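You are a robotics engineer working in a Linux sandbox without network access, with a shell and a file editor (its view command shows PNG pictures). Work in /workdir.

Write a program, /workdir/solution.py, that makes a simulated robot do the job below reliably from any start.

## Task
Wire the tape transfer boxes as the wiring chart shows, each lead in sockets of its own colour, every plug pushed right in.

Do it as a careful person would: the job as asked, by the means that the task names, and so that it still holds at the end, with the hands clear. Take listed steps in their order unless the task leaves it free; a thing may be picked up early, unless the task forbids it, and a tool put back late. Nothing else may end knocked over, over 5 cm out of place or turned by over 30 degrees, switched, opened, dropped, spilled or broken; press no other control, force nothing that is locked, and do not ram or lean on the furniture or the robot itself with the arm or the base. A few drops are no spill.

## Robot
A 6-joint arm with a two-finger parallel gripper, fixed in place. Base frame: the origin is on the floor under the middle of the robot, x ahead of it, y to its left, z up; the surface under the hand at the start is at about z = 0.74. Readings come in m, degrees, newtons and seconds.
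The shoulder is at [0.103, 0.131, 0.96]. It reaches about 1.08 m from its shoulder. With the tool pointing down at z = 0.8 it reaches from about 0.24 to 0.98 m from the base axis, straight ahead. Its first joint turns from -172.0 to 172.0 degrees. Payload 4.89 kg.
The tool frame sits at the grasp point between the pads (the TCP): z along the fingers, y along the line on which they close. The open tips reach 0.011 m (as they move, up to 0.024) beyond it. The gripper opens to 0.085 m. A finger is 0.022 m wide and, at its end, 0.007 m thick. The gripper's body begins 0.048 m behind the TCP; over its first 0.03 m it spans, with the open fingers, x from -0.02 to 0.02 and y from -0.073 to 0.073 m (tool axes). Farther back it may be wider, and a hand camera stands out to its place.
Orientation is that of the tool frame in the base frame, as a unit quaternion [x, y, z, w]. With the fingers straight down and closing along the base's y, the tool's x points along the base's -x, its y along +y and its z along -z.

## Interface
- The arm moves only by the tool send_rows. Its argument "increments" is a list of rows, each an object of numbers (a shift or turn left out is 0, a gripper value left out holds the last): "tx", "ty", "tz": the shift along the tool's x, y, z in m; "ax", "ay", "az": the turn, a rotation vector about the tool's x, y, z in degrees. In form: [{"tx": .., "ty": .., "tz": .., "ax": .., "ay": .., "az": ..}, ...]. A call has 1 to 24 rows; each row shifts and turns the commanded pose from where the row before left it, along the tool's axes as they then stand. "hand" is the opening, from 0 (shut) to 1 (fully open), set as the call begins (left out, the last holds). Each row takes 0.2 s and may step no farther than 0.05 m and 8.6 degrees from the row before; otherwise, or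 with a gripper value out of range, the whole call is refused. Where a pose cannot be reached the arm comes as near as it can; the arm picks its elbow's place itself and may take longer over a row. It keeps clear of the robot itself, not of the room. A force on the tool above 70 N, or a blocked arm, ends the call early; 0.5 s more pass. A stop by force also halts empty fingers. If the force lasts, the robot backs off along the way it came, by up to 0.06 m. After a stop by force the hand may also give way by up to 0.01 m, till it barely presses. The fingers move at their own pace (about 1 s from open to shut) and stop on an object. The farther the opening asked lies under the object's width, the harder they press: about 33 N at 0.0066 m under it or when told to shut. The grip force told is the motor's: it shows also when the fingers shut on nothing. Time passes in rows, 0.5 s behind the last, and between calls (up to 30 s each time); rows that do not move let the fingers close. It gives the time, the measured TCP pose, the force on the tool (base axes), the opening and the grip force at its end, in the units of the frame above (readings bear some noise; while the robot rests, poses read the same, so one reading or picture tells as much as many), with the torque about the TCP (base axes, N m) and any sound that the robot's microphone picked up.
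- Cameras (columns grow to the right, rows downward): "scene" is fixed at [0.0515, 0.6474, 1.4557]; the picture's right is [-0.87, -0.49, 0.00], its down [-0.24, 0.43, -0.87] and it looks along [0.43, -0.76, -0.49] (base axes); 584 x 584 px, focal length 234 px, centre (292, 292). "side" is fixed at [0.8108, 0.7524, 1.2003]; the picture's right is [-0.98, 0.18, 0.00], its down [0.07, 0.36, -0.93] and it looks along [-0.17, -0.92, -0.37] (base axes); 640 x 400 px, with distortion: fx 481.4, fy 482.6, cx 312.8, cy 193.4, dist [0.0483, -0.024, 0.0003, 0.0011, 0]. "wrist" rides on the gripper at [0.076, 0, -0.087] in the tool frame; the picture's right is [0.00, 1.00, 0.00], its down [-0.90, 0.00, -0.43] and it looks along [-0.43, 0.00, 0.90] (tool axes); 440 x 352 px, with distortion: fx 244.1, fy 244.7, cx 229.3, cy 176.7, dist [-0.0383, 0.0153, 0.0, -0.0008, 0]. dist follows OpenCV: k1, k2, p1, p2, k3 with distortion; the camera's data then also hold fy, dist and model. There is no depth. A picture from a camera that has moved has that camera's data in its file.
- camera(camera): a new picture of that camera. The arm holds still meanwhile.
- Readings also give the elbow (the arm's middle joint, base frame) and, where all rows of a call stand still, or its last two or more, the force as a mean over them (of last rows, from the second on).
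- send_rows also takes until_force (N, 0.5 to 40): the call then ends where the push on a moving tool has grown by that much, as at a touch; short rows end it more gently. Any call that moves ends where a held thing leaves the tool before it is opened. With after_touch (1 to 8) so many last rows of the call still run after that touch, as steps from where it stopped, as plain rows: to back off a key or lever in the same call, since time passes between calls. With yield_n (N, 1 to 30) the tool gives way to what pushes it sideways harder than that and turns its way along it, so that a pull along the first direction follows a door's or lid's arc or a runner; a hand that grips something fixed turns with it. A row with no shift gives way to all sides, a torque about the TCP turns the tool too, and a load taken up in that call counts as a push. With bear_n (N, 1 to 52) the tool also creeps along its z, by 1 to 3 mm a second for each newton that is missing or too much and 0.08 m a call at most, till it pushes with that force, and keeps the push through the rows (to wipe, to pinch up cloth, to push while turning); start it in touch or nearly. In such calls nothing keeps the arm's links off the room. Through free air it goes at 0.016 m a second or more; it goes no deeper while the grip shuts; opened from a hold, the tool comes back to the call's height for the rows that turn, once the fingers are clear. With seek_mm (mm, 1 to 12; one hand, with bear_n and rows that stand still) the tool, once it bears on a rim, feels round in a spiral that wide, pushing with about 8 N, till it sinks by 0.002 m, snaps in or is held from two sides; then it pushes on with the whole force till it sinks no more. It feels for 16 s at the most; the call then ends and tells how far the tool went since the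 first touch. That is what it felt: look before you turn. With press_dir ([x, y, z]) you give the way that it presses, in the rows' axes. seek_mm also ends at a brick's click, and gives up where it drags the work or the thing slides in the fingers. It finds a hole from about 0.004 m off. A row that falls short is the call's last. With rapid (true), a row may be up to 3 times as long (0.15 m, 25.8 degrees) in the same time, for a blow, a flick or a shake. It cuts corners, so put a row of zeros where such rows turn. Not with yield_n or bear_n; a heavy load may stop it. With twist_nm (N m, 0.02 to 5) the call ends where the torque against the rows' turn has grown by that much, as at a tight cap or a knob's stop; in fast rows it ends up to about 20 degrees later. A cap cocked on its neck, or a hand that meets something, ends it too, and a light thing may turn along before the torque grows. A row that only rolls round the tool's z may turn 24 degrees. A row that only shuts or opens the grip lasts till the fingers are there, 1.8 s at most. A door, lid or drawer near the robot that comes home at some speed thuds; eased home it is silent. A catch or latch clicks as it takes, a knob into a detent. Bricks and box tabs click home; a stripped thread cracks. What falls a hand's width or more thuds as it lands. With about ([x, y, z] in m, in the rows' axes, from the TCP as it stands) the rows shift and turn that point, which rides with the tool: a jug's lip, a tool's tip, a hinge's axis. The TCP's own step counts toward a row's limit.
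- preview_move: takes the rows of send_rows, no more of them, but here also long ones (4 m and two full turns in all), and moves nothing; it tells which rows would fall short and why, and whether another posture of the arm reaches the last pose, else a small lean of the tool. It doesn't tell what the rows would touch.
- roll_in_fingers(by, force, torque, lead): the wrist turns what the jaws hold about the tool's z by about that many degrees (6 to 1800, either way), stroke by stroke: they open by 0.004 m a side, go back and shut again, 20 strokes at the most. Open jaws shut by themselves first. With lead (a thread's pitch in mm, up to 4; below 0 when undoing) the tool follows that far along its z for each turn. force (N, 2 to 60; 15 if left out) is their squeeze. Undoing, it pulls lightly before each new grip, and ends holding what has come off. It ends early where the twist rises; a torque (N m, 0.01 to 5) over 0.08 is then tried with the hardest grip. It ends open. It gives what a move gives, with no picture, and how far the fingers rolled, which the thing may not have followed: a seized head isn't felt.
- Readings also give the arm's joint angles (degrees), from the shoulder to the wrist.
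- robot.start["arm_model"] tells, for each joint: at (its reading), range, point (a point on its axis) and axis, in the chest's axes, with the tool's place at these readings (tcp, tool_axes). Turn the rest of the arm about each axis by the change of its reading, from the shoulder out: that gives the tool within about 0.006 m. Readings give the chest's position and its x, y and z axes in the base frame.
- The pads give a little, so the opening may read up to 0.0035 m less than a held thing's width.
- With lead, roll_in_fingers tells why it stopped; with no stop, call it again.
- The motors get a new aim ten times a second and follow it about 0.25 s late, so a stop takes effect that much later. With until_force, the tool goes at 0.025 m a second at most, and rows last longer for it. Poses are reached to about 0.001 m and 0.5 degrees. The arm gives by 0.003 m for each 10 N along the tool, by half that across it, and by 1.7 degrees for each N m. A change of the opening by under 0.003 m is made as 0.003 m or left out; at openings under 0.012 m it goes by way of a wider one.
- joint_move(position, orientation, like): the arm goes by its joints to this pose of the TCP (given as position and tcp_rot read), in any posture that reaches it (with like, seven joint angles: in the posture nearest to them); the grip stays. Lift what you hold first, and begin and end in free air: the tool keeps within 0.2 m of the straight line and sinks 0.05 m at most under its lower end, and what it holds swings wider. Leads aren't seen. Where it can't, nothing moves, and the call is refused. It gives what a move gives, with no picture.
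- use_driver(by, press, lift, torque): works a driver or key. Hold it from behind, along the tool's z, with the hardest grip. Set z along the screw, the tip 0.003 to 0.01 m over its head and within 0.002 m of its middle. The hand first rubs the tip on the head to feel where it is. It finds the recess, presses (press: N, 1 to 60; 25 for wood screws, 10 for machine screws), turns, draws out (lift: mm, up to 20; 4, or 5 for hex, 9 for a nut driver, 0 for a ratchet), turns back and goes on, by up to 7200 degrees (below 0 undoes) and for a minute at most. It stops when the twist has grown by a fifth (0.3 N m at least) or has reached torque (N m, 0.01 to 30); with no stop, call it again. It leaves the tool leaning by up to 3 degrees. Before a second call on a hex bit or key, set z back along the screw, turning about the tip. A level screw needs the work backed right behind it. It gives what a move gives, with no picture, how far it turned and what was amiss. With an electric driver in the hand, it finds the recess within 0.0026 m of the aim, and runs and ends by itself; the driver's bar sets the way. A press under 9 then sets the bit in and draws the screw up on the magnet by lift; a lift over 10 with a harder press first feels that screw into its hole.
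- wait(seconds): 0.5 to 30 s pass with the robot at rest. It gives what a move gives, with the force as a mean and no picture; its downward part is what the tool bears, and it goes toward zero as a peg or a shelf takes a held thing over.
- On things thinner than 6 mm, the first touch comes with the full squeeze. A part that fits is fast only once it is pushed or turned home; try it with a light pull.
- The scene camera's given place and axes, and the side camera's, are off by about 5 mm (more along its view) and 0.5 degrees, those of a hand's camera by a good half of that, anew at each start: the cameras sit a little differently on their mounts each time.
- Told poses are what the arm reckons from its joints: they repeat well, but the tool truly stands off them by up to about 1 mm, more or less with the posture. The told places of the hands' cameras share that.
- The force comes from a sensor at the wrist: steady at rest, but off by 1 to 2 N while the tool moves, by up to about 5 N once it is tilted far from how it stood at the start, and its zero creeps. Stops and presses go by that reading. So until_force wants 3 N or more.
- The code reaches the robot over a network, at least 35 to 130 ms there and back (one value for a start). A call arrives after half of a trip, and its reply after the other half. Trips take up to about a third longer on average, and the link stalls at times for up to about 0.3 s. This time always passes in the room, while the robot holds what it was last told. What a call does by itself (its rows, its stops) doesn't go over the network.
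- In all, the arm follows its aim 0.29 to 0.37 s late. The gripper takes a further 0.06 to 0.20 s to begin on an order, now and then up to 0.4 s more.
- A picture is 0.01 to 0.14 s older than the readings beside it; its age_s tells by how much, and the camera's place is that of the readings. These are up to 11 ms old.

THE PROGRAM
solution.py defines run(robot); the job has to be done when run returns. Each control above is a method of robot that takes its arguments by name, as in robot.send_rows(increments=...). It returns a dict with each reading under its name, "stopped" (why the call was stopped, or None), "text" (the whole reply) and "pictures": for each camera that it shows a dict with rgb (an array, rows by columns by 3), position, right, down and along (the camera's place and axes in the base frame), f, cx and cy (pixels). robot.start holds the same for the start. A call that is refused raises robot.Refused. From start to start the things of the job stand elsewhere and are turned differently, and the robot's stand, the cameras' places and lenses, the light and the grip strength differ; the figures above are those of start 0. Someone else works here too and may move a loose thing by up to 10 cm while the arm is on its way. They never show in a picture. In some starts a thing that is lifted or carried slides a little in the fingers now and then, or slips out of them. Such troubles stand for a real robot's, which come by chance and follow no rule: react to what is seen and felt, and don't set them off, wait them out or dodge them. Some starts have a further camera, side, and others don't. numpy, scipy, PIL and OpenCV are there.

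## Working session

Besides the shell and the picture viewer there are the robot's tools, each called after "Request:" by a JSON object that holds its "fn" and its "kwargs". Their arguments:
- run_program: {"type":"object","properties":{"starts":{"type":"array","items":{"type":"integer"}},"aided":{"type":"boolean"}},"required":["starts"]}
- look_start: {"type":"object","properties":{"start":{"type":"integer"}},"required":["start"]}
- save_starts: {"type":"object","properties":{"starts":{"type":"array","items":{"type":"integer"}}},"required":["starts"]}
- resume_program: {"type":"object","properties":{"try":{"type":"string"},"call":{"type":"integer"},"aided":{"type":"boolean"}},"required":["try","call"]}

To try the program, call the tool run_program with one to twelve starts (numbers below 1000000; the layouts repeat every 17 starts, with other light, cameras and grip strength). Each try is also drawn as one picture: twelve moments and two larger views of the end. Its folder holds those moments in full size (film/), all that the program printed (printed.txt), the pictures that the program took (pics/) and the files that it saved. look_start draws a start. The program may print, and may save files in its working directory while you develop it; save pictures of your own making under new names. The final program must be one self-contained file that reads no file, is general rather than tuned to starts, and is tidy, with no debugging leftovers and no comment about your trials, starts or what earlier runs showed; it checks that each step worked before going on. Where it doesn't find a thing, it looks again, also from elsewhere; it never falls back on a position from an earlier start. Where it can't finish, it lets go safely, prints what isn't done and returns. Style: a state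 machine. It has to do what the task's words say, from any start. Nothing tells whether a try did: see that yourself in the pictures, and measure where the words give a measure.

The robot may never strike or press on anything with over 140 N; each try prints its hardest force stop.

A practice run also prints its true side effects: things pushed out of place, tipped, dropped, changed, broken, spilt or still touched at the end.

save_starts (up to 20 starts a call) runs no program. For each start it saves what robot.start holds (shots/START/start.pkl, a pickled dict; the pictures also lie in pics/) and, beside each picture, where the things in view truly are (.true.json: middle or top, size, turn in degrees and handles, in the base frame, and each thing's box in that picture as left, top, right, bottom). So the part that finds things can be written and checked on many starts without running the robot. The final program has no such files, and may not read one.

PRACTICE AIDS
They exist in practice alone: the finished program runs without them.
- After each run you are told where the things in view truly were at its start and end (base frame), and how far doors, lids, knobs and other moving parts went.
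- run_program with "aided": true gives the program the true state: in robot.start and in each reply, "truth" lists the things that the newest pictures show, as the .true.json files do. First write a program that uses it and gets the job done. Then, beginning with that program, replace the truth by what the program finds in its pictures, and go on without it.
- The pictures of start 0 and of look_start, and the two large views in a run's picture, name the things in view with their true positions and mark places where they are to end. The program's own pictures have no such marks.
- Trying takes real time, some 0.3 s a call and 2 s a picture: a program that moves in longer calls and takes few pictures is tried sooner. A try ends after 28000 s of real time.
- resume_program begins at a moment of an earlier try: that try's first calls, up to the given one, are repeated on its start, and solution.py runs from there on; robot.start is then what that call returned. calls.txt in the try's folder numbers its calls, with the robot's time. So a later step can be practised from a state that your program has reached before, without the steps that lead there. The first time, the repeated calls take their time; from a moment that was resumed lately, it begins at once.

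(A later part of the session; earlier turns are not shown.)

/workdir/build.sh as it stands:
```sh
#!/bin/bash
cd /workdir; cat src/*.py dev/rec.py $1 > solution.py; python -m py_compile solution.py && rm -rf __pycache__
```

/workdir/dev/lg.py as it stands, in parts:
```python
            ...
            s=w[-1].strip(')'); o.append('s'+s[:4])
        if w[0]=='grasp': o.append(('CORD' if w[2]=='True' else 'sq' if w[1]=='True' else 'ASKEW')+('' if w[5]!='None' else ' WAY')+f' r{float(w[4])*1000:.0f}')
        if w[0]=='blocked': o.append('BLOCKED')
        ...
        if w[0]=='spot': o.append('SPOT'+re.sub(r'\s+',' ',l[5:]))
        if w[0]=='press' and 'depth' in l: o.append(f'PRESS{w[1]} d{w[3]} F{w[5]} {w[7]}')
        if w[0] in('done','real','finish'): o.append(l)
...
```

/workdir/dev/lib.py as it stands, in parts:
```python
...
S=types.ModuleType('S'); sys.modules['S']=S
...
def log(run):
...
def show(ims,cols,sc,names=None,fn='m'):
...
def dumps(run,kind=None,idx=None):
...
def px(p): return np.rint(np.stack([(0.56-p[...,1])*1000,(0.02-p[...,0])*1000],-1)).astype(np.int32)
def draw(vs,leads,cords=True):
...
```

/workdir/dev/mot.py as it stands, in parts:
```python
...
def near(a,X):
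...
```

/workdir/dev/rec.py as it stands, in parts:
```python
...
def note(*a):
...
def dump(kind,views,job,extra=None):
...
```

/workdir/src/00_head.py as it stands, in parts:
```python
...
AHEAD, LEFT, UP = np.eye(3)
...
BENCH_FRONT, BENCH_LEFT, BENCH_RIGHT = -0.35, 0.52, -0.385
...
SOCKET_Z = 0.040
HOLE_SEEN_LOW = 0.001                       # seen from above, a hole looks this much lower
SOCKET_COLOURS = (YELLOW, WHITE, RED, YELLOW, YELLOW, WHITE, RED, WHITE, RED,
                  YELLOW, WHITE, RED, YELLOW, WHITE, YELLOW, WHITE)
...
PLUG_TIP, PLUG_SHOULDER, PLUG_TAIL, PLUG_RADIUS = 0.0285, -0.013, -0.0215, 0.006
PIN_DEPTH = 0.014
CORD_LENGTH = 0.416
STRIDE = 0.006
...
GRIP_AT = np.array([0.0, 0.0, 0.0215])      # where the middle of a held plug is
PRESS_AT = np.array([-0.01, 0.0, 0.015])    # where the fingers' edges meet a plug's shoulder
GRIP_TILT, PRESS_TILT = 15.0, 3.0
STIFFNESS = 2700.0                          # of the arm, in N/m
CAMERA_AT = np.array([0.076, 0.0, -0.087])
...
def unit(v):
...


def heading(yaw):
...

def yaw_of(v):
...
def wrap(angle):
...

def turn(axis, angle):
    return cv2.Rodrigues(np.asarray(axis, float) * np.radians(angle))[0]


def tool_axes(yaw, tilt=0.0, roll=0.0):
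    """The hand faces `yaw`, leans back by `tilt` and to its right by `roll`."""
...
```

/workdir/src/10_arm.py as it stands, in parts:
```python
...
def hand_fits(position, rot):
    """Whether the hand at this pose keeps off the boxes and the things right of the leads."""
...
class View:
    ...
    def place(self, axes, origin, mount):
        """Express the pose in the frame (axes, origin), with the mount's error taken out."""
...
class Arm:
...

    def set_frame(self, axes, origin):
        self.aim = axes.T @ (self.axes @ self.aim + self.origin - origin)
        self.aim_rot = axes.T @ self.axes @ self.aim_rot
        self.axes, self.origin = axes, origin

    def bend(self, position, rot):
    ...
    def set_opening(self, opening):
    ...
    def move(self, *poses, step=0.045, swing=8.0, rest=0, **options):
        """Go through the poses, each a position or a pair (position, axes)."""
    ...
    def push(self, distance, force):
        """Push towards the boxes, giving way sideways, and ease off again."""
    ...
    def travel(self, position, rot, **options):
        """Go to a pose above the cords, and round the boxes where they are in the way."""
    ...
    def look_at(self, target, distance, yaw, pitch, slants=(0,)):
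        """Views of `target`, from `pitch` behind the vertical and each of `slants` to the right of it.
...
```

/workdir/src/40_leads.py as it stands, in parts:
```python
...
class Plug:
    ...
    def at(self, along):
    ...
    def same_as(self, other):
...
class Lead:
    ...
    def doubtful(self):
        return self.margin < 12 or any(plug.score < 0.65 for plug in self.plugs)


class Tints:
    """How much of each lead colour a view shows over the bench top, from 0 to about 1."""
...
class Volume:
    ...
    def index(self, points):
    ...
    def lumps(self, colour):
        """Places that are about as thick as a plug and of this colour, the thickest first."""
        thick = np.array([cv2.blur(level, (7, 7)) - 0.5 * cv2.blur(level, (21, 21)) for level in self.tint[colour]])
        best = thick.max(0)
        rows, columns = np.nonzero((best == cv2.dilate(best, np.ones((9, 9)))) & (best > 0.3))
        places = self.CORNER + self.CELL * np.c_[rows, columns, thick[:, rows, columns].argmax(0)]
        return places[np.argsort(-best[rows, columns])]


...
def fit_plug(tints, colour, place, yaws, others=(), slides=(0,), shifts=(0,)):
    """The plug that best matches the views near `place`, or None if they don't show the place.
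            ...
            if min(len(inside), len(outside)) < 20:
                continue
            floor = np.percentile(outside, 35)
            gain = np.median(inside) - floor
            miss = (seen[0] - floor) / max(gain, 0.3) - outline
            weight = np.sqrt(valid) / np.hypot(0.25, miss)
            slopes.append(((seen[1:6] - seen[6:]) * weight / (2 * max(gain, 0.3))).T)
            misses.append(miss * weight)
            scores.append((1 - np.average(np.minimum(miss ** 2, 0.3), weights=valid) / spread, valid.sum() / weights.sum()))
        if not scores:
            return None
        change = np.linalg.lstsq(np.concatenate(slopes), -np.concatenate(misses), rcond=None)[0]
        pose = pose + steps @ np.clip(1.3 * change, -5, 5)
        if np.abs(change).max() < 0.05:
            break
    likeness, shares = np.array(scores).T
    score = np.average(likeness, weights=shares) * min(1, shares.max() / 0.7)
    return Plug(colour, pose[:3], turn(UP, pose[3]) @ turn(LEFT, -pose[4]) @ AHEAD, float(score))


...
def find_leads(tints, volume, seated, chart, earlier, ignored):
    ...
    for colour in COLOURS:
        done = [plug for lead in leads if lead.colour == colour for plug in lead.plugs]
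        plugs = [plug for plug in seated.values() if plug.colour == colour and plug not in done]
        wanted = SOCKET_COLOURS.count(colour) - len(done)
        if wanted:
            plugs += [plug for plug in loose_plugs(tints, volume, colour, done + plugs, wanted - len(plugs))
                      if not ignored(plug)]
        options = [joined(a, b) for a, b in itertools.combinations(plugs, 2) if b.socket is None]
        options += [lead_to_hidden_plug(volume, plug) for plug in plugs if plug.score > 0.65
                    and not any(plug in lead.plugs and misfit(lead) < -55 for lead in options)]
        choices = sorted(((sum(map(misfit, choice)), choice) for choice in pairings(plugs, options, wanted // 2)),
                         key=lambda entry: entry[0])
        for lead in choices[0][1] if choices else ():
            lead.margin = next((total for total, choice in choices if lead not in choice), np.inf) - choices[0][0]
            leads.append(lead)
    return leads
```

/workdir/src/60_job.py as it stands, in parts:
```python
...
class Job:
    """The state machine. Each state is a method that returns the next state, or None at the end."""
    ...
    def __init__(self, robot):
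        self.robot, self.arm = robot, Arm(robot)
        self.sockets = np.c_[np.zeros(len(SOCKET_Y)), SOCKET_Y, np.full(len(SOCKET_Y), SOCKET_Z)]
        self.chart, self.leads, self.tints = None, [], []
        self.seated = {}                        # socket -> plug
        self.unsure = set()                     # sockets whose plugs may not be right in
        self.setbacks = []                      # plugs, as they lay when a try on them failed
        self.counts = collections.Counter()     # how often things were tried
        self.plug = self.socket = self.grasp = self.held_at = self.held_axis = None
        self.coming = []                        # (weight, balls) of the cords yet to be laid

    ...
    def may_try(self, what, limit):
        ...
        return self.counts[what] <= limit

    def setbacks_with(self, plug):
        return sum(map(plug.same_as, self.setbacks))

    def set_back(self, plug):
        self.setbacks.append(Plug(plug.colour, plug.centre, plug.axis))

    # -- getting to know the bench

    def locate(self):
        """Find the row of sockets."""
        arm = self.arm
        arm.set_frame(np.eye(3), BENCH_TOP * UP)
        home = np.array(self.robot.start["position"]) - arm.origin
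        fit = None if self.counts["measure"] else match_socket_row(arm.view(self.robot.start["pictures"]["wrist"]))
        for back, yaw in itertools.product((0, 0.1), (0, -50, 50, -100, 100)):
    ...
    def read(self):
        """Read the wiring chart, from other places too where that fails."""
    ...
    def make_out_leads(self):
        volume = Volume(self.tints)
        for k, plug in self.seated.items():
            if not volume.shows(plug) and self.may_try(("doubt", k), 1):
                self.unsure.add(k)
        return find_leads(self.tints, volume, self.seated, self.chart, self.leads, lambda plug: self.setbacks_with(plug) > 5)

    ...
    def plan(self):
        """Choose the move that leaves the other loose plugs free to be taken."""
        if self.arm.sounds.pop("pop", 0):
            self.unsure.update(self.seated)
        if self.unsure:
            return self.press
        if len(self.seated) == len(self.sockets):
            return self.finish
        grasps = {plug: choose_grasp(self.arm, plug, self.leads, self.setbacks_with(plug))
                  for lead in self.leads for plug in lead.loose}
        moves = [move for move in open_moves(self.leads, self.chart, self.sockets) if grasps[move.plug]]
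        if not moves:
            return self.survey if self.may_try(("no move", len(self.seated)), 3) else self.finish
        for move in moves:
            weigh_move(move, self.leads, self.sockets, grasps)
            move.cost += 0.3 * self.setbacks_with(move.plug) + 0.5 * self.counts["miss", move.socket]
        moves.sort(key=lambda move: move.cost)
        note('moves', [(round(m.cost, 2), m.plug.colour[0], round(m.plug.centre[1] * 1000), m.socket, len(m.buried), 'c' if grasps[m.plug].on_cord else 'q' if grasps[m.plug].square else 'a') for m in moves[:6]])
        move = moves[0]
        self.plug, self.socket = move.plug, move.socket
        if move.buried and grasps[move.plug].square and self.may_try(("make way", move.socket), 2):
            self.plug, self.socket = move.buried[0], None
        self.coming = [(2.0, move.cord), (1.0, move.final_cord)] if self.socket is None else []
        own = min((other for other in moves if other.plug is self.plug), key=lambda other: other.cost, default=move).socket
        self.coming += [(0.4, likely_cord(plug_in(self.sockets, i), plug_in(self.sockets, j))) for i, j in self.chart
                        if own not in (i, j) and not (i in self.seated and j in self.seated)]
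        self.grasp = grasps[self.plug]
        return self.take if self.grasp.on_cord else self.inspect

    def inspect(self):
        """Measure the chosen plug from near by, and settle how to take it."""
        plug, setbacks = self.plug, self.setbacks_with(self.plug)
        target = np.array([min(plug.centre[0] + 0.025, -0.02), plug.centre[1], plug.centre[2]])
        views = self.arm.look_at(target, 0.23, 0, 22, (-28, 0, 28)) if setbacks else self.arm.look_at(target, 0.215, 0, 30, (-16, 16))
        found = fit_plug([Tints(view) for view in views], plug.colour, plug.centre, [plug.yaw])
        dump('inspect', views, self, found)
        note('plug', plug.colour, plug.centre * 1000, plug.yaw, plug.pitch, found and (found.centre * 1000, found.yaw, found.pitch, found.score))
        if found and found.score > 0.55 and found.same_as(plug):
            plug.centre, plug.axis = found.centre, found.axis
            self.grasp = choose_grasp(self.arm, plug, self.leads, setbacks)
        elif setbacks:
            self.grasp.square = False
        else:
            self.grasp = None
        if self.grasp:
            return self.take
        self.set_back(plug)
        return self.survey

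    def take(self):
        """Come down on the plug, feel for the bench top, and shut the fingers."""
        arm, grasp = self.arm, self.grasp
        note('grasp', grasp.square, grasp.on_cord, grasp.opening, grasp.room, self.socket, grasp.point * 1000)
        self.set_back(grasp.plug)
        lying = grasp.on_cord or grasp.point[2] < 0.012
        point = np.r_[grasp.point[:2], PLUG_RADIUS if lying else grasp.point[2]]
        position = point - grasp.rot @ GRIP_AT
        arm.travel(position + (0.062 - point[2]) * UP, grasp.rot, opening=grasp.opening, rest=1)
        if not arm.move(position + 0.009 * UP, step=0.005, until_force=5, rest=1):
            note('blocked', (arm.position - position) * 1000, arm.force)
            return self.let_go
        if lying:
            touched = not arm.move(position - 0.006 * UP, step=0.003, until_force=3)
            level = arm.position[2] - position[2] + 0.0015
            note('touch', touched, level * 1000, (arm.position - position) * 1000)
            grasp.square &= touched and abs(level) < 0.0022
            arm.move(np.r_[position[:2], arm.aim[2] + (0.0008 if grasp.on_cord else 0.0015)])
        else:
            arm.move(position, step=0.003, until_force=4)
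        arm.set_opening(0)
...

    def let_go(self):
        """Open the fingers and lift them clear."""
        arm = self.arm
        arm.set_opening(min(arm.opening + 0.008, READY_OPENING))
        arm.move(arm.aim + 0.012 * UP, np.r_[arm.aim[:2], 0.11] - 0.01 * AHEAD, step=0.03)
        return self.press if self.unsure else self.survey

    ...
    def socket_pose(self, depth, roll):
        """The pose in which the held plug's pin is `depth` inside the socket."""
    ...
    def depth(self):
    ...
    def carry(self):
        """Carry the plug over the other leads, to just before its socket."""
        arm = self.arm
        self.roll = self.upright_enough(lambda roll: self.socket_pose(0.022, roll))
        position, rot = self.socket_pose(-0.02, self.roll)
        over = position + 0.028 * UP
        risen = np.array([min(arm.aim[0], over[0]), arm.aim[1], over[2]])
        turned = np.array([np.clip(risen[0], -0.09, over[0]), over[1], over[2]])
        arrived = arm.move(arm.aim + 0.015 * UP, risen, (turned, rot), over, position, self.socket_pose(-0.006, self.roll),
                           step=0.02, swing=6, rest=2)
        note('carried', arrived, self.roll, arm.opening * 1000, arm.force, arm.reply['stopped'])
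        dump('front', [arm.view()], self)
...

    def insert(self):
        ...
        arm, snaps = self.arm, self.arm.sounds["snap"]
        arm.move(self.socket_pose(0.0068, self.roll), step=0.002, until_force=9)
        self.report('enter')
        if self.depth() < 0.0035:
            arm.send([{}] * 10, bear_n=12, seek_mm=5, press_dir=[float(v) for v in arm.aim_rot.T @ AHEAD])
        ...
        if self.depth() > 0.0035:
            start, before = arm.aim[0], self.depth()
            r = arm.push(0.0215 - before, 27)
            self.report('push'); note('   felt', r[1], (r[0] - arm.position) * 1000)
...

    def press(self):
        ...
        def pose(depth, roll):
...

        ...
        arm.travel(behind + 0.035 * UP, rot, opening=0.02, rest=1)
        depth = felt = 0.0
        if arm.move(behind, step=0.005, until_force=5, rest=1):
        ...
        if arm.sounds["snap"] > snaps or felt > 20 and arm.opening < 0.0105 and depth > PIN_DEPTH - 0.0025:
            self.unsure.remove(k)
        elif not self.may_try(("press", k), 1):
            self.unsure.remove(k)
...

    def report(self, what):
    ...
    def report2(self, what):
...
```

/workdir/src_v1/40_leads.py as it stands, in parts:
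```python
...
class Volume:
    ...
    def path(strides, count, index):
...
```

```bash
cd /workdir && cp -r src src_v2 && cat > src/50_plan.py <<'E'


# ---------------------------------------------------------------- room for the fingers

def lead_of(plug, leads):
    """The plug's partner, and the cord from the plug to it."""
    lead = next(lead for lead in leads if plug in lead.plugs)
    return (lead.plugs[1], lead.cord) if plug is lead.plugs[0] else (lead.plugs[0], lead.cord[::-1])


def plug_balls(plug):
    """Balls (x, y, z, radius) that fill a plug."""
    return np.c_[plug.at(np.array([-18, -9, -3, 3, 9, 17, 22, 27]) / 1000), np.array([4, 6, 6, 6, 6, 3, 2, 2]) / 1000]


def cord_balls(cord):
    return np.c_[cord, np.full(len(cord), 0.002)]


def obstacles(leads, plug=None, skip=(0, 8)):
    """Balls that fill all leads, but for the plug and a stretch of its cord."""
    balls = []
    for lead in leads:
        cord = np.delete(lead_of(plug, leads)[1], np.s_[skip[0]:skip[1]], axis=0) if plug in lead.plugs else lead.cord
        balls += [cord_balls(cord)] + [plug_balls(other) for other in lead.plugs if other is not plug or skip[0]]
    return np.concatenate(balls)


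def finger_room(point, yaw, opening, balls):
    """How far the balls keep from fingers that come down on `point`; below 0 they are in the way."""
    along, across, height = ((balls[:, :3] - point) @ turn(UP, yaw)).T
    half_width = opening / 2 + np.interp(height, [0.026, 0.034, 0.044], [0.007, 0.014, 0.03])
    lean = np.maximum(height, 0) * np.tan(np.radians(GRIP_TILT))
    ahead, aside = np.abs(along + lean / 2) - 0.011 - lean / 2, np.abs(across) - half_width
    gap = np.hypot(np.maximum(ahead, 0), np.maximum(aside, 0)) + np.minimum(np.maximum(ahead, aside), 0) - balls[:, 3]
    return float(np.min(gap[height > -0.014], initial=0.05))


def crosses(points, balls, distance):
    """Whether any of the points comes this near to a ball, as seen from above."""
    return bool(np.any(cdist(points[:, :2], balls[:, :2]) - balls[:, 3] < distance))


# ---------------------------------------------------------------- taking hold

@dataclass(eq=False)
class Grasp:
    """A way to take hold of a plug. Only a square one is good for plugging it in."""
    plug: Plug
    along: float                # how far ahead of the plug's middle, along plug and cord
    point: np.ndarray
    yaw: float
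    opening: float
    cost: float
    square: bool = False
    rot: np.ndarray = None

    @property
    def on_cord(self):
        return self.along < PLUG_TAIL


def fitted_grasp(plug, along, point, yaw, balls, openings, cost):
    """The grasp with the widest of the openings that has room; the tighter it is, the more it costs."""
    for opening in openings:
        room = finger_room(point, yaw, opening, balls)
        if room > 0.0025:
            break
    return Grasp(plug, along, point, yaw, opening, cost + np.interp(room, [-0.012, -0.002, 0.001, 0.004], [4, 2, 0.2, 0]))


def plug_grasps(plug, leads):
    balls = obstacles(leads, plug)
    for along, twist, backward in itertools.product((0, -0.005, 0.006, -0.011, 0.012, -0.017), (0, -15, 15, -30, 30), (0, 180)):
        yaw = wrap(plug.yaw + twist + backward)
        if abs(yaw) < MAX_YAW:
            square = -0.006 < along <= 0 and abs(twist) < 20 and not backward and plug.centre[2] < 0.0095
            cost = 0.4 * (not square) + 15 * abs(along) + abs(twist) / 150 + abs(yaw) / 1000
            grasp = fitted_grasp(plug, along, plug.at(along), yaw, balls, np.add((0.024, 0.02, 0.017), abs(twist) / 2500), cost)
            grasp.square = square
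            yield grasp


def cord_grasps(plug, leads):
    cord = lead_of(plug, leads)[1]
    for k in range(2 if plug.score else 6, len(cord) - 24):
        x, y, z = cord[k]
        if z < 0.03 and x > BENCH_FRONT + 0.03 and y < BENCH_LEFT - 0.01:
            yaw = wrap(2 * yaw_of(cord[k - 2] - cord[k + 2])) / 2
            yield fitted_grasp(plug, PLUG_TAIL - k * STRIDE, np.array([x, y, max(z - 0.008, PLUG_RADIUS)]), yaw,
                               obstacles(leads, plug, (max(k - 5, 0), k + 6)), (0.02, 0.016, 0.012), 1 + 0.02 * k + 10 * z)


def choose_grasp(arm, plug, leads, tried):
    """The best way to take a loose plug that the arm reaches: squarely, else askew, else by its cord.

    `tried` are the places at which it was taken in vain as it now lies.
    """
    grasps = [*(plug_grasps(plug, leads) if plug.score else ()), *cord_grasps(plug, leads)]
    for grasp in grasps:
        grasp.cost += sum(0.45 for point in tried if np.linalg.norm((point - grasp.point)[:2]) < 0.02)
    options = [(grasp.cost + 0.6 * bool(roll) + 0.003 * (roll + abs(tilt - GRIP_TILT)), grasp, tilt, roll) for grasp in grasps
               for tilt, roll in ((GRIP_TILT, 0), (26, 0), (GRIP_TILT, 8), (GRIP_TILT, 16), (3, 0))]
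    for cost, grasp, tilt, roll in sorted(options, key=lambda option: option[0])[:300]:
        grasp.rot = turn(AHEAD, roll) @ tool_axes(grasp.yaw, tilt)
        position = grasp.point - grasp.rot @ GRIP_AT
        if hand_fits(position, grasp.rot) and arm.bend(position + 0.03 * UP, grasp.rot) > 12:
            grasp.cost, grasp.square = cost, grasp.square and not roll and tilt >= GRIP_TILT
            return grasp
    return None


# ---------------------------------------------------------------- laying a plug aside

@dataclass(eq=False)
class Shift:
    """Where the fingers take a grasped plug or cord, and how the plug will lie then."""
    point: np.ndarray
    swing: float
    plug: Plug
    cost: float
    blocked: bool = False       # by something that the fingers have to rise over


def placings(grasp, cord):
    """Ways to lay down a plug that is held by its body, pointing the way its cord comes."""
    plug, pivot = grasp.plug, cord[26]
    held_yaw = grasp.yaw if abs(wrap(grasp.yaw - plug.yaw)) < 90 else wrap(grasp.yaw + 180)
    for x, y in itertools.product(np.arange(-0.24, -0.055, 0.015), plug.centre[1] + np.arange(-0.12, 0.121, 0.008)):
        spot = np.array([x, y, PLUG_RADIUS])
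        swing = np.clip(grasp.yaw + np.clip(yaw_of(spot - pivot), -45, 45) - held_yaw, -100, 100) - grasp.yaw
        axis = heading(held_yaw + swing)
        pushed = max(np.linalg.norm(plug.centre - pivot) - np.linalg.norm(spot - pivot), 0)
        yield Shift(spot + grasp.along * axis, swing, Plug(plug.colour, spot, axis), 0.1 * pushed)


def pulls(grasp, cord):
    """Ways to draw a plug after its cord. It follows the cord's track, or the hand where that is near."""
    plug, k = grasp.plug, round((PLUG_TAIL - grasp.along) / STRIDE)
    backward, stiff = yaw_of(cord[k + 2] - cord[k - 2]), max(1 - k / 15, 0)
    for aside, length in itertools.product(range(-45, 46, 15), np.arange(0.02, 0.151, 0.01)):
        pull = length * heading(backward + aside)
        track = np.r_[[cord[k] + pull], cord[k::-1], [plug.at(PLUG_TIP)]]
        ends = along_path(track, np.array([0.02, -0.02]) - grasp.along)
        ahead, behind = (1 - stiff) * ends + stiff * (plug.at(np.array([0.02, -0.02])) + pull)
        spot = np.r_[(ahead + behind)[:2] / 2, PLUG_RADIUS]
        yield Shift(grasp.point + pull, 0.0, Plug(plug.colour, spot, heading(yaw_of(ahead - behind))), abs(aside) / 10000)


def choose_shift(arm, grasp, leads, coming, avoided):
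    """The best way to bring the held plug clear of all leads and of the cords to come.

    `coming` holds (weight, balls) for those cords, and `avoided` places where it was of no use before.
    """
    partner, cord = lead_of(grasp.plug, leads)
    balls = obstacles(leads, grasp.plug, (0, 20 - round(grasp.along / STRIDE)))
    raised = balls[balls[:, 2] + balls[:, 3] > 0.0095]
    side = np.sign(grasp.plug.centre[1] - partner.centre[1])
    shifts = [shift for shift in (pulls if grasp.on_cord else placings)(grasp, cord)
              if shift.point[0] > BENCH_FRONT + 0.02 and shift.plug.centre[0] > BENCH_FRONT + 0.06
              and all(BENCH_RIGHT + 0.035 < y < BENCH_LEFT - 0.03 for y in (shift.point[1], shift.plug.centre[1]))]
    for shift in shifts:
        spot, yaw = shift.plug.centre, shift.plug.yaw
        room = min(finger_room(shift.plug.at(along), yaw, 0.018, balls) for along in (-0.01, 0.014))
        shift.blocked = crosses(np.linspace(grasp.point, shift.point, 16)[3:], raised, 0.009)
        shift.cost += 0.2 * np.linalg.norm(shift.point - grasp.point) - 2 * min(room, 0.008) - min(room, 0.016)
        shift.cost += 0.012 * shift.blocked + 0.4 * max(0.03 - side * (spot - partner.centre)[1], 0)
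        shift.cost += sum(0.015 for place in avoided if np.linalg.norm((place - spot)[:2]) < 0.02)
        shift.cost -= sum(weight * min(finger_room(spot, yaw, 0.018, bow), 0.016) for weight, bow in coming)
    for shift in sorted(shifts, key=lambda shift: shift.cost):
        rot = turn(UP, shift.swing) @ grasp.rot
        position = shift.point - rot @ GRIP_AT
        if (hand_fits(position, rot) and arm.bend(position + 0.03 * UP, rot) > 15
                and arm.bend(shift.plug.centre + 0.05 * UP, tool_axes(np.clip(shift.plug.yaw, -60, 60), GRIP_TILT)) > 30):
            return shift
    return Shift(grasp.point, 0.0, grasp.plug, 0.0)


# ---------------------------------------------------------------- which plug next

@dataclass(eq=False)
class Move:
    """A loose plug, a socket for it, and what putting it there would lead to."""
    plug: Plug
    partner: Plug
    socket: int
    far_socket: int
    cost: float
    cord: np.ndarray = None
    final_cord: np.ndarray = None
    buried: list = None


def plug_in(sockets, k):
    """The plug as it sits in socket `k`."""
    return Plug(SOCKET_COLOURS[k], sockets[k] + (PIN_DEPTH - PLUG_TIP) * AHEAD, AHEAD, socket=k)


def likely_cord(a, b):
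    """Balls along the V that the cord will make between two plugs, of which the first is seated."""
    t = np.linspace(0, 1, 35)[:, None]
    blend = np.hstack([(1 - t) ** 3, 3 * t * (1 - t) ** 2, 3 * t * t * (1 - t), t ** 3])
    p, s = a.at(PLUG_TAIL), b.centre if b.socket is None else b.at(PLUG_TAIL)
    q, r = p - 0.05 * AHEAD, s - 0.05 * AHEAD * (b.socket is not None)
    across = 0.033 * np.sign(s[1] - p[1]) * LEFT
    for x in np.arange(min(p[0], s[0]), -0.4, -0.005):
        apex = np.array([x, (p[1] + s[1]) / 2, 0.02])
        cord = np.r_[blend @ [p, q, apex - across, apex], blend @ [apex, apex + across, r, s]]
        if path_lengths(cord)[-1] > CORD_LENGTH + 0.01 * (1 if b.socket is None else -1):
            break
    return np.concatenate([cord_balls(cord)] + [plug_balls(plug) for plug in (a, b) if plug.socket is not None])


def left_and_right(lead):
    """The plugs of a loose lead, as seen from its bend."""
    half = len(lead.cord) // 2
    first, second = (leg.mean(0) - lead.cord[half] for leg in (lead.cord[:half], lead.cord[half:]))
    return lead.plugs if np.cross(second, first)[2] > 0 else lead.plugs[::-1]


def open_moves(leads, chart, sockets):
    """The moves that the chart allows. They cost the more, the farther they make the leads travel."""
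    far_end = {i: j for pair in chart for i, j in (pair, pair[::-1])}
    taken = {plug.socket for lead in leads for plug in lead.plugs}
    for lead in leads:
        if len(lead.loose) == 1:
            seated = lead_of(lead.loose[0], leads)[0]
            yield Move(lead.loose[0], seated, far_end[seated.socket], seated.socket, 0.0)
    for colour in COLOURS:
        loose = [left_and_right(lead) for lead in leads if lead.colour == colour and len(lead.loose) == 2]
        free = [pair for pair in chart if SOCKET_COLOURS[pair[0]] == colour and not taken & set(pair)]
        ways = [(sum((plug.centre[1] - sockets[k][1]) ** 2 for ends, pair in zip(loose, order) for plug, k in zip(ends, pair)), order)
                for order in itertools.permutations(free, min(len(free), len(loose)))]
        for n, (a, b) in enumerate(loose[:len(free)]):
            for i, j in free:
                cost = 0.1 + 30 * (min(travel for travel, order in ways if order[n] == (i, j)) - min(ways)[0])
                yield from (Move(a, b, i, j, cost), Move(b, a, j, i, cost))


def covered(plugs, balls):
    """For each plug, how surely the balls would keep the fingers from it, from 0 to 1."""
    return np.array([np.clip(0.7 - finger_room(plug.centre, plug.yaw, 0.018, balls) / 0.018, 0, 1) for plug in plugs])


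def weigh_move(move, leads, sockets, grasps):
    """Add to a move's cost how much it would get in the way of the moves after it."""
    plug, partner, home = move.plug, move.partner, plug_in(sockets, move.socket)
    others = [other for other in grasps if other not in (plug, partner)]
    move.cord = likely_cord(home, partner)
    move.final_cord = likely_cord(home, plug_in(sockets, move.far_socket))
    cover = covered(others, move.cord)
    move.buried = [other for other, part in zip(others, cover) if part > 0.45 and grasps[other] and not grasps[other].on_cord]
    move.cost += np.maximum(cover, 0.5 * covered(others, move.final_cord)).sum()
    if partner.socket is None:
        side = np.sign(sockets[move.socket][1] - sockets[move.far_socket][1])
        move.cost += 2.5 * np.clip(1 - side * (home.centre[1] - partner.centre[1]) / 0.045, 0, 1)
    cord = lead_of(plug, leads)[1]
    dragged = sum(len(lead.loose) for lead in leads if plug not in lead.plugs and crosses(cord, cord_balls(lead.cord), 0.003))
    move.cost += (2 + 2 * dragged) * abs(plug.centre[1] - home.centre[1]) - 0.3 * home.centre[1]
    move.cost += 0.7 * grasps[plug].cost + 1.5 * any(plug in lead.plugs and lead.doubtful for lead in leads)
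E
python - <<'E'
p='/workdir/src/00_head.py'; s=open(p).read()
s=s.replace("HOLE_SEEN_LOW = 0.001 ","HOLE_SEEN_LOW = 0.002 ")
s=s.replace("GRIP_TILT, PRESS_TILT = 15.0, 3.0\n","GRIP_TILT, PRESS_TILT, MAX_YAW = 15.0, 3.0, 115.0\n")
s=s.replace('''def turn(axis''','''def path_lengths(path):
    return np.r_[0, np.cumsum(np.linalg.norm(np.diff(path, axis=0), axis=1))]


def along_path(path, lengths):
    return np.stack([np.interp(lengths, path_lengths(path), values) for values in path.T], -1)


def turn(axis''')
open(p,'w').write(s)

p='/workdir/src/40_leads.py'; s=open(p).read()
s=s.replace("any(plug.score < 0.65 for plug in self.plugs)","any(plug.score < 0.74 for plug in self.plugs)")
s=s.replace("for plug in plugs if plug.score > 0.65\n","for plug in plugs if plug.score > 0.72\n")
s=s.replace('''        return places[np.argsort(-best[rows, columns])]''','''        return [place for place in places[np.argsort(-best[rows, columns])] if place[0] > BENCH_FRONT - 0.02 and place[1] < BENCH_LEFT]''')
s=s.replace('''            scores.append((1 - np.average(np.minimum(miss ** 2, 0.3), weights=valid) / spread, valid.sum() / weights.sum()))''',
'''            scores.append((1 - np.average(np.minimum(miss ** 2, 0.3), weights=valid) / spread,
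                           min(len(inside) / np.sum(outline > 0.85), len(outside) / np.sum(outline < 0.05) + 0.1)))''')
s=s.replace("min(1, shares.max() / 0.7)","min(1, shares.max() / 0.75)")
open(p,'w').write(s)

p='/workdir/src/60_job.py'; s=open(p).read()
s=s.replace('''        self.setbacks = []                      # plugs, as they lay when a try on them failed
''','''        self.setbacks = []                      # (plug as it lay, place of the grasp) for each try
        self.levels = [0.0]                     # heights at which the fingers felt the bench top
''')
s=s.replace("self.plug = self.socket = self.grasp = self.held_at = self.held_axis = None","self.plug = self.socket = self.grasp = self.held_at = self.held_axis = self.roll = None")
a=s.index('    def setbacks_with'); b=s.index('    # -- getting to know')
s=s[:a]+'''    def tried(self, plug):
        """The places at which the plug was taken in vain as it now lies."""
        return [point for earlier, point in self.setbacks if plug.same_as(earlier)]

    def set_back(self, plug, point):
        self.setbacks.append((Plug(plug.colour, plug.centre, plug.axis), point))

'''+s[b:]
s=s.replace("lambda plug: self.setbacks_with(plug) > 5)","lambda plug: len(self.tried(plug)) > 6)")
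s=s.replace("self.leads, self.setbacks_with(plug))\n","self.leads, self.tried(plug))\n")
s=s.replace("0.3 * self.setbacks_with(move.plug) + 0.5","0.2 * len(self.tried(move.plug)) + 0.5")
s=s.replace('self.may_try(("make way", move.socket), 2)','self.may_try(("make way", move.socket), 3)')
a=s.index('    def inspect'); b=s.index('    def let_go')
s=s[:a]+'''    def inspect(self):
        """Measure the chosen plug from near by, and settle how to take it."""
        plug, tried = self.plug, self.tried(self.plug)
        target = np.array([min(plug.centre[0] + 0.025, -0.02), plug.centre[1], plug.centre[2]])
        views = self.arm.look_at(target, 0.23, 0, 22, (-28, 0, 28)) if tried else self.arm.look_at(target, 0.215, 0, 30, (-16, 16))
        others = [other for lead in self.leads for other in lead.plugs if other is not plug and other.score]
        found = fit_plug([Tints(view) for view in views], plug.colour, plug.centre, [plug.yaw], others, (-0.004, 0, 0.004))
        dump('inspect', views, self, found)
        note('plug', plug.colour, plug.centre * 1000, plug.yaw, plug.pitch, found and (found.centre * 1000, found.yaw, found.pitch, found.score))
        if found and found.score > 0.6 and found.same_as(plug):
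            plug.centre, plug.axis = found.centre, found.axis
            self.grasp = choose_grasp(self.arm, plug, self.leads, tried)
        elif tried:
            self.grasp.square = False
        else:
            self.grasp = None
        if self.grasp:
            return self.take
        self.set_back(plug, plug.centre)
        return self.survey

    def take(self):
        """Come down on the plug, feel for the bench top, and shut the fingers."""
        arm, grasp = self.arm, self.grasp
        note('grasp', grasp.square, grasp.on_cord, grasp.opening, grasp.cost, self.socket, grasp.point * 1000, grasp.along * 1000, grasp.yaw)
        self.set_back(grasp.plug, grasp.point)
        if grasp.point[2] < 0.012:
            grasp.point[2] = PLUG_RADIUS
        position = grasp.point - grasp.rot @ GRIP_AT
        above = position + (0.062 - grasp.point[2]) * UP
        arm.travel(above, grasp.rot, opening=grasp.opening, rest=1)
        if not arm.stands_at(above, grasp.rot) or not arm.move(position + 0.009 * UP, step=0.005, until_force=5, rest=1):
            note('blocked', (arm.position - position) * 1000, arm.force, arm.reply['stopped'])
            return self.let_go
        touched = not arm.move(position - 0.006 * UP, step=0.003, until_force=3)
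        level = arm.position[2] - position[2] + 0.0015
        note('touch', touched, level * 1000, (arm.position - position) * 1000)
        if touched and grasp.square:
            self.levels.append(level)
        grasp.square &= touched and abs(level - np.median(self.levels[:-1] or [0])) < (0.0015 if len(self.levels) > 4 else 0.0024)
        arm.move(np.r_[position[:2], arm.aim[2] + (0.0008 if grasp.on_cord else 0.0015)])
        arm.set_opening(0)
        note('grip', arm.opening * 1000, arm.reply['finger_force'], arm.force)
        if not (0.0012 < arm.opening < 0.0095 if grasp.on_cord else 0.005 < arm.opening < 0.019):
            return self.let_go
        grasp.square &= 0.0105 < arm.opening < 0.0135
        self.held_axis = unit(arm.rot.T @ np.cross(arm.rot @ LEFT, UP) * (1, 0, 1))
        self.held_at = arm.rot.T @ (grasp.point - arm.position) * (1, 0, 1) - grasp.along * self.held_axis
        note('held', self.held_at * 1000, self.held_axis)
        return self.carry if grasp.square and self.socket is not None else self.shift

    def way_out(self):
        """The first place to go to with the held plug: back from the boxes, or from under a cord."""
        arm, plug = self.arm, self.plug
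        if arm.aim[2] > 0.05:
            return arm.aim - max(arm.aim[0] + 0.06, 0) * AHEAD
        balls = obstacles(self.leads, plug)
        roofed = crosses(plug.at(np.linspace(self.grasp.along, PLUG_TIP, 8)), balls[balls[:, 2] > plug.centre[2]], 0.004)
        return arm.aim + 0.004 * UP - roofed * (PLUG_TIP - self.grasp.along) * heading(plug.yaw)

    def shift(self):
        """Lay the held plug down where it is free, or draw it there by its cord."""
        arm, grasp = self.arm, self.grasp
        avoided = [plug.centre for plug, _ in self.setbacks[-8:] if plug.colour == grasp.plug.colour]
        shift = choose_shift(arm, grasp, self.leads, self.coming, avoided)
        note('spot', shift.plug.centre * 1000, round(shift.plug.yaw), shift.blocked)
        rot = turn(UP, shift.swing) @ grasp.rot
        position = shift.point - rot @ GRIP_AT
        if grasp.on_cord or not shift.blocked and arm.aim[2] < 0.05:
            way = [arm.aim + 0.007 * UP, (position + 0.009 * UP, rot)]
        else:
            out, high = self.way_out(), position + 0.05 * UP
            way = [out, np.r_[out[:2], max(out[2], high[2])], (high, rot), position + 0.009 * UP]
        arm.move(*way, step=0.005, swing=4, until_force=10)
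        note('shifted', arm.reply['stopped'], arm.opening * 1000)
        arm.move(np.r_[arm.aim[:2], position[2] - 0.005], step=0.003, until_force=3)
        arm.move(arm.aim + 0.001 * UP)
        grasp.plug.centre, grasp.plug.axis = shift.plug.centre, shift.plug.axis
        return self.let_go

'''+s[b:]
a=s.index('        over = position + 0.028'); b=s.index("        note('carried'")
s=s[:a]+'''        out, over = self.way_out(), position + 0.028 * UP
        risen = np.array([min(out[0], over[0]), out[1], over[2]])
        turned = np.array([np.clip(risen[0], -0.09, over[0]), over[1], over[2]])
        arrived = arm.move(out, out + 0.011 * UP, risen, (turned, rot), over, position, self.socket_pose(-0.006, self.roll),
                           step=0.005, swing=4, until_force=12, rest=2)
'''+s[b:]
s=s.replace('''        arm.move(self.socket_pose(0.0068, self.roll), step=0.002, until_force=9)
        self.report('enter')
        if self.depth() < 0.0035:''','''        entered = arm.move(self.socket_pose(0.0068, self.roll), step=0.002, until_force=9)
        self.report('enter')
        if self.depth() < (0.0035 if entered else 0.0046):''')
s=s.replace("            start, before = arm.aim[0], self.depth()\n            r = arm.push(0.0215 - before, 27)","            r = arm.push(0.0215 - self.depth(), 27)")
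a=s.index('        depth = felt = 0.0'); b=s.index("            self.unsure.remove(k)\n        elif")
s=s[:a]+'''        home = False
        if arm.move(behind, step=0.005, until_force=5, rest=1):
            arm.set_opening(0.0085)
            for pushes_left in (2, 1, 0):
                touched = not arm.move(pose(PIN_DEPTH + 0.005, roll), step=0.002, until_force=8)
                home = touched and (arm.position - behind)[0] > PIN_DEPTH - 0.0035
                self.report2('contact')
                if home or not touched or not pushes_left:
                    break
                arm.push(0.022, 44 - 6 * pushes_left + 6)
                self.report2('pressed')
                arm.move(behind, step=0.005)
        note('press', k, 'home', home, 'snap', arm.sounds["snap"] > snaps)
        if home:
'''+s[b:]
s=s.replace("44 - 6 * pushes_left + 6","52 - 7 * pushes_left")
open(p,'w').write(s)

p='/workdir/src/10_arm.py'; s=open(p).read()
s=s.replace('''    def set_frame(self''','''    def stands_at(self, position, rot):
        return np.linalg.norm(self.position - position) < 0.003 and np.linalg.norm(self.rot - rot) < 0.06

    def set_frame(self''')
open(p,'w').write(s)

p='/workdir/dev/lg.py'; s=open(p).read()
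s=s.replace("""f' r{float(w[4])*1000:.0f}')""","""f' c{float(w[4]):.1f} a{float(w[-2]):.0f} y{float(w[-1]):.0f}')""")
s=s.replace("""if w[0]=='press' and 'depth' in l: o.append(f'PRESS{w[1]} d{w[3]} F{w[5]} {w[7]}')""","""if w[0]=='press' and 'home' in l: o.append(f'PRESS{w[1]} home{w[3][0]} snap{w[5][0]}')
        if w[0]=='shifted' and w[1]!='None': o.append('SNAG')""")
s=s.replace("""o.append('SPOT'+re.sub(r'\\s+',' ',l[5:]))""","""o.append('SPOT '+' '.join(f'{float(x):.0f}' for x in re.findall(r'-?[\\d.]+',l)[:2])+f' y{w[-2]}'+' hop'*(w[-1]=='True'))""")
open(p,'w').write(s)
E
grep -n "SPOT" dev/lg.py; ./build.sh
cat > dev/pp.py <<'E'
from lib import *
import collections
# pp.py run i j.. : redo the planning offline on stored leads
run=sys.argv[1]; idx=[int(x) for x in sys.argv[2:] if x.isdigit()]; D=dumps(run,'survey',idx)
st=log(run)[0][2]
class R: start=st; n=0
S.note=lambda *a: print(*a) if a[0] in('moves',) else None
ims=[]
for i in idx:
    d=D[i]; job=S.Job(R); j=d['job']; job.sockets=j['sockets']; job.chart=[tuple(p) for p in j['chart']]
    job.seated={k:S.plug_in(j['sockets'],k) for k in j['seated']}
    a=job.arm; a.axes,a.origin,a.mount=d['arm']['axes'],d['arm']['origin'],d['arm']['mount']
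    job.leads=j['leads']
    for l in job.leads: l.plugs=tuple(l.plugs)
    t=time.time(); job.plan(); t=time.time()-t; g=job.grasp; im=draw(d['views'][:5],job.leads,False)
    for p in [p for l in job.leads for p in l.loose]:
        h=S.choose_grasp(a,p,job.leads,[])
        if h and not h.square:
            t1=time.time(); s=S.choose_shift(a,h,job.leads,[],[]); t1=time.time()-t1
            print('  ',p.colour,np.round(p.centre*1000),round(p.yaw),'along',round(h.along*1000),'yaw',round(h.yaw),'cost',round(h.cost,2),'->',np.round(s.plug.centre*1000),round(s.plug.yaw),s.blocked,round(t1,1))
            cv2.arrowedLine(im,*map(tuple,px(np.array([h.point,s.point])).tolist()),(0,120,0),1); cv2.arrowedLine(im,*map(tuple,px(s.plug.at(np.array([-0.013,0.028]))).tolist()),(255,0,255),2)
        elif not h: print('   none',p.colour,p.centre)
    if g and job.socket is None:
        s=S.choose_shift(a,g,job.leads,job.coming,[g.plug.centre]); cv2.arrowedLine(im,*map(tuple,px(np.array([g.point,s.point])).tolist()),(0,0,0),2)
        cv2.polylines(im,[px(job.coming[0][1][:70,:3])],False,(0,0,0),1)
    print(i,round(t,1),job.socket); ims.append(im)
show(ims,2 if len(idx)>2 else 1,0.9 if len(idx)>2 else 1.4,[str(i) for i in idx])
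E
cd dev; python pp.py 013_start20 0 4 8 11 16 25 31 34
```

```text
35:        if w[0]=='spot': o.append('SPOT '+' '.join(f'{float(x):.0f}' for x in re.findall(r'-?[\d.]+',l)[:2])+f' y{w[-2]}'+' hop'*(w[-1]=='True'))
moves [(np.float64(0.44), 'w', 210, 5, 0, 'q'), (np.float64(0.55), 'y', 466, 0, 0, 'q'), (np.float64(0.67), 'w', -180, 13, 0, 'q'), (np.float64(0.85), 'y', 436, 3, 0, 'q'), (np.float64(1.11), 'r', 395, 2, 0, 'q'), (np.float64(1.41), 'y', 95, 9, 0, 'q')]
0 0.5 5
moves [(np.float64(0.03), 'y', 484, 0, 0, 'q'), (np.float64(0.65), 'w', -180, 13, 0, 'q'), (np.float64(0.97), 'y', 146, 4, 0, 'q'), (np.float64(1.37), 'y', 149, 9, 0, 'q'), (np.float64(1.43), 'w', -69, 7, 1, 'q'), (np.float64(1.59), 'w', -224, 15, 1, 'q')]
4 0.6 0
moves [(np.float64(0.65), 'w', -180, 13, 0, 'q'), (np.float64(1.04), 'y', 149, 4, 0, 'a'), (np.float64(1.09), 'y', 149, 9, 0, 'q'), (np.float64(1.43), 'w', -70, 7, 1, 'q'), (np.float64(1.58), 'w', -225, 15, 1, 'q'), (np.float64(2.07), 'r', 51, 11, 2, 'q')]
   yellow [-142.  149.   10.] -86 along 0 yaw -86 cost 0.49 -> [-120.  149.    6.] -45 False 0.1
   red [-62. 406.   6.] 24 along -172 yaw 9 cost 1.53 -> [-83. 397.   6.] 24 False 0.0
8 0.5 13
moves [(np.float64(1.55), 'w', -225, 15, 1, 'q'), (np.float64(1.67), 'y', 105, 4, 0, 'c'), (np.float64(1.89), 'w', -69, 7, 1, 'q'), (np.float64(2.02), 'y', -278, 12, 1, 'q'), (np.float64(2.85), 'r', 406, 6, 0, 'c'), (np.float64(3.06), 'r', 96, 8, 0, 'q')]
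   yellow [-119.  105.    7.] -154 along -58 yaw 36 cost 1.18 -> [-82. 222.   6.] -132 True 0.1
   red [-74.  51.   7.] -21 along -34 yaw -17 cost 1.09 -> [-122.   43.    6.] -17 False 0.0
   red [-63. 406.   7.] 20 along -46 yaw 24 cost 1.12 -> [-112.  406.    6.] 16 False 0.0
11 0.3 None
moves [(np.float64(1.89), 'w', -69, 7, 1, 'q'), (np.float64(2.47), 'y', -277, 12, 1, 'c'), (np.float64(2.47), 'r', 416, 2, 0, 'c'), (np.float64(2.9), 'r', 52, 11, 2, 'a'), (np.float64(3.34), 'y', -327, 14, 0, 'q'), (np.float64(3.46), 'r', 95, 8, 0, 'a')]
   yellow [-121.  104.    8.] -150 along -17 yaw 30 cost 3.73 -> [-120.  144.    6.] -80 False 0.1
   yellow [ -95. -277.   19.] -3 along -154 yaw -32 cost 1.48 -> [-118. -275.    6.] -3 False 0.0
   red [-104.  416.   18.] 59 along -81 yaw 84 cost 1.37 -> [-106.  356.    6.] 79 False 0.1
   red [-73.  52.   6.] -21 along -17 yaw -21 cost 0.74 -> [-105.   44.    6.] 5 False 0.2
   red [-54.  95.   6.] -17 along 12 yaw -17 cost 0.64 -> [-135.  143.    6.] 38 True 0.1
16 0.2 None
moves [(np.float64(1.48), 'y', -277, 12, 0, 'c'), (np.float64(2.84), 'y', -327, 14, 0, 'q'), (np.float64(2.97), 'r', 51, 11, 0, 'a'), (np.float64(3.5), 'y', 101, 4, 0, 'a'), (np.float64(4.8), 'r', 94, 8, 0, 'c')]
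   yellow [-123.  101.   11.] -150 along -5 yaw 30 cost 3.72 -> [-150.  133.    6.] -80 False 0.2
   yellow [ -95. -277.   18.] -3 along -160 yaw -34 cost 1.5 -> [-118. -276.    6.] -3 False 0.0
   red [-74.  51.   7.] -22 along -17 yaw 8 cost 0.86 -> [-120.   43.    6.] 6 False 0.1
   red [-55.  94.   6.] -15 along -178 yaw -13 cost 1.54 -> [-75.  99.   6.] -12 False 0.0
25 0.2 12
moves [(np.float64(3.05), 'y', 69, 4, 0, 'c'), (np.float64(3.16), 'r', 89, 8, 0, 'c')]
   yellow [-121.   69.   10.] -128 along -40 yaw 56 cost 3.4 -> [-127.  126.    6.] -119 False 0.0
   red [-56.  89.   7.] 6 along -118 yaw 46 cost 1.46 -> [-139.  -12.    6.] 91 True 0.0
31 0.1 4
moves [(np.float64(0.93), 'y', 58, 4, 0, 'a')]
   yellow [-103.   58.   10.] -111 along -5 yaw -111 cost 0.88 -> [-165.  114.    6.] -45 True 0.1
34 0.0 4
```

View /workdir/v/m.png

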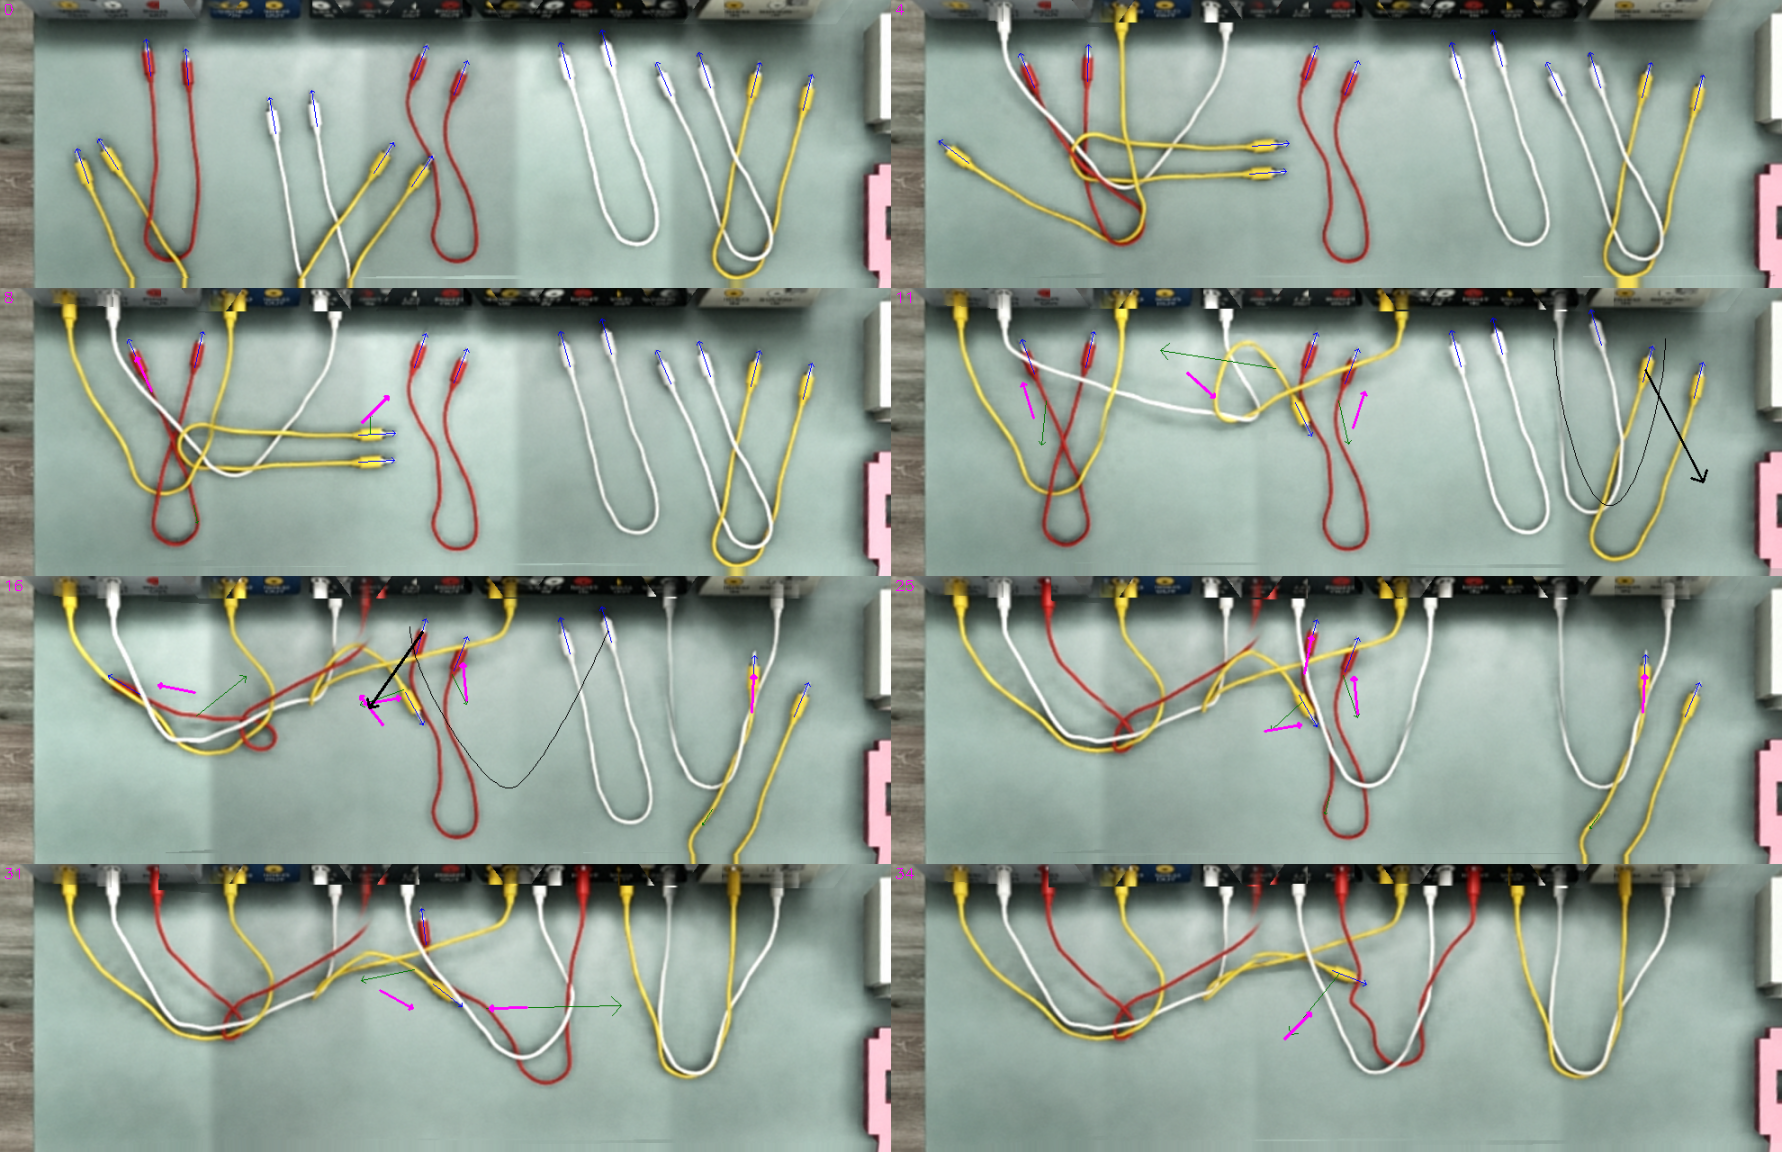

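```bash
cd /workdir && python - <<'E'
p='/workdir/src/50_plan.py'; s=open(p).read()
s=s.replace('''        yield Shift(grasp.point + pull, 0.0, Plug''','''        slack = (0.006 - 0.08 * grasp.along) * unit(pull)
        yield Shift(grasp.point + pull + slack, 0.0, Plug''')
open(p,'w').write(s)
E
./build.sh
```

```text
(no output)
```

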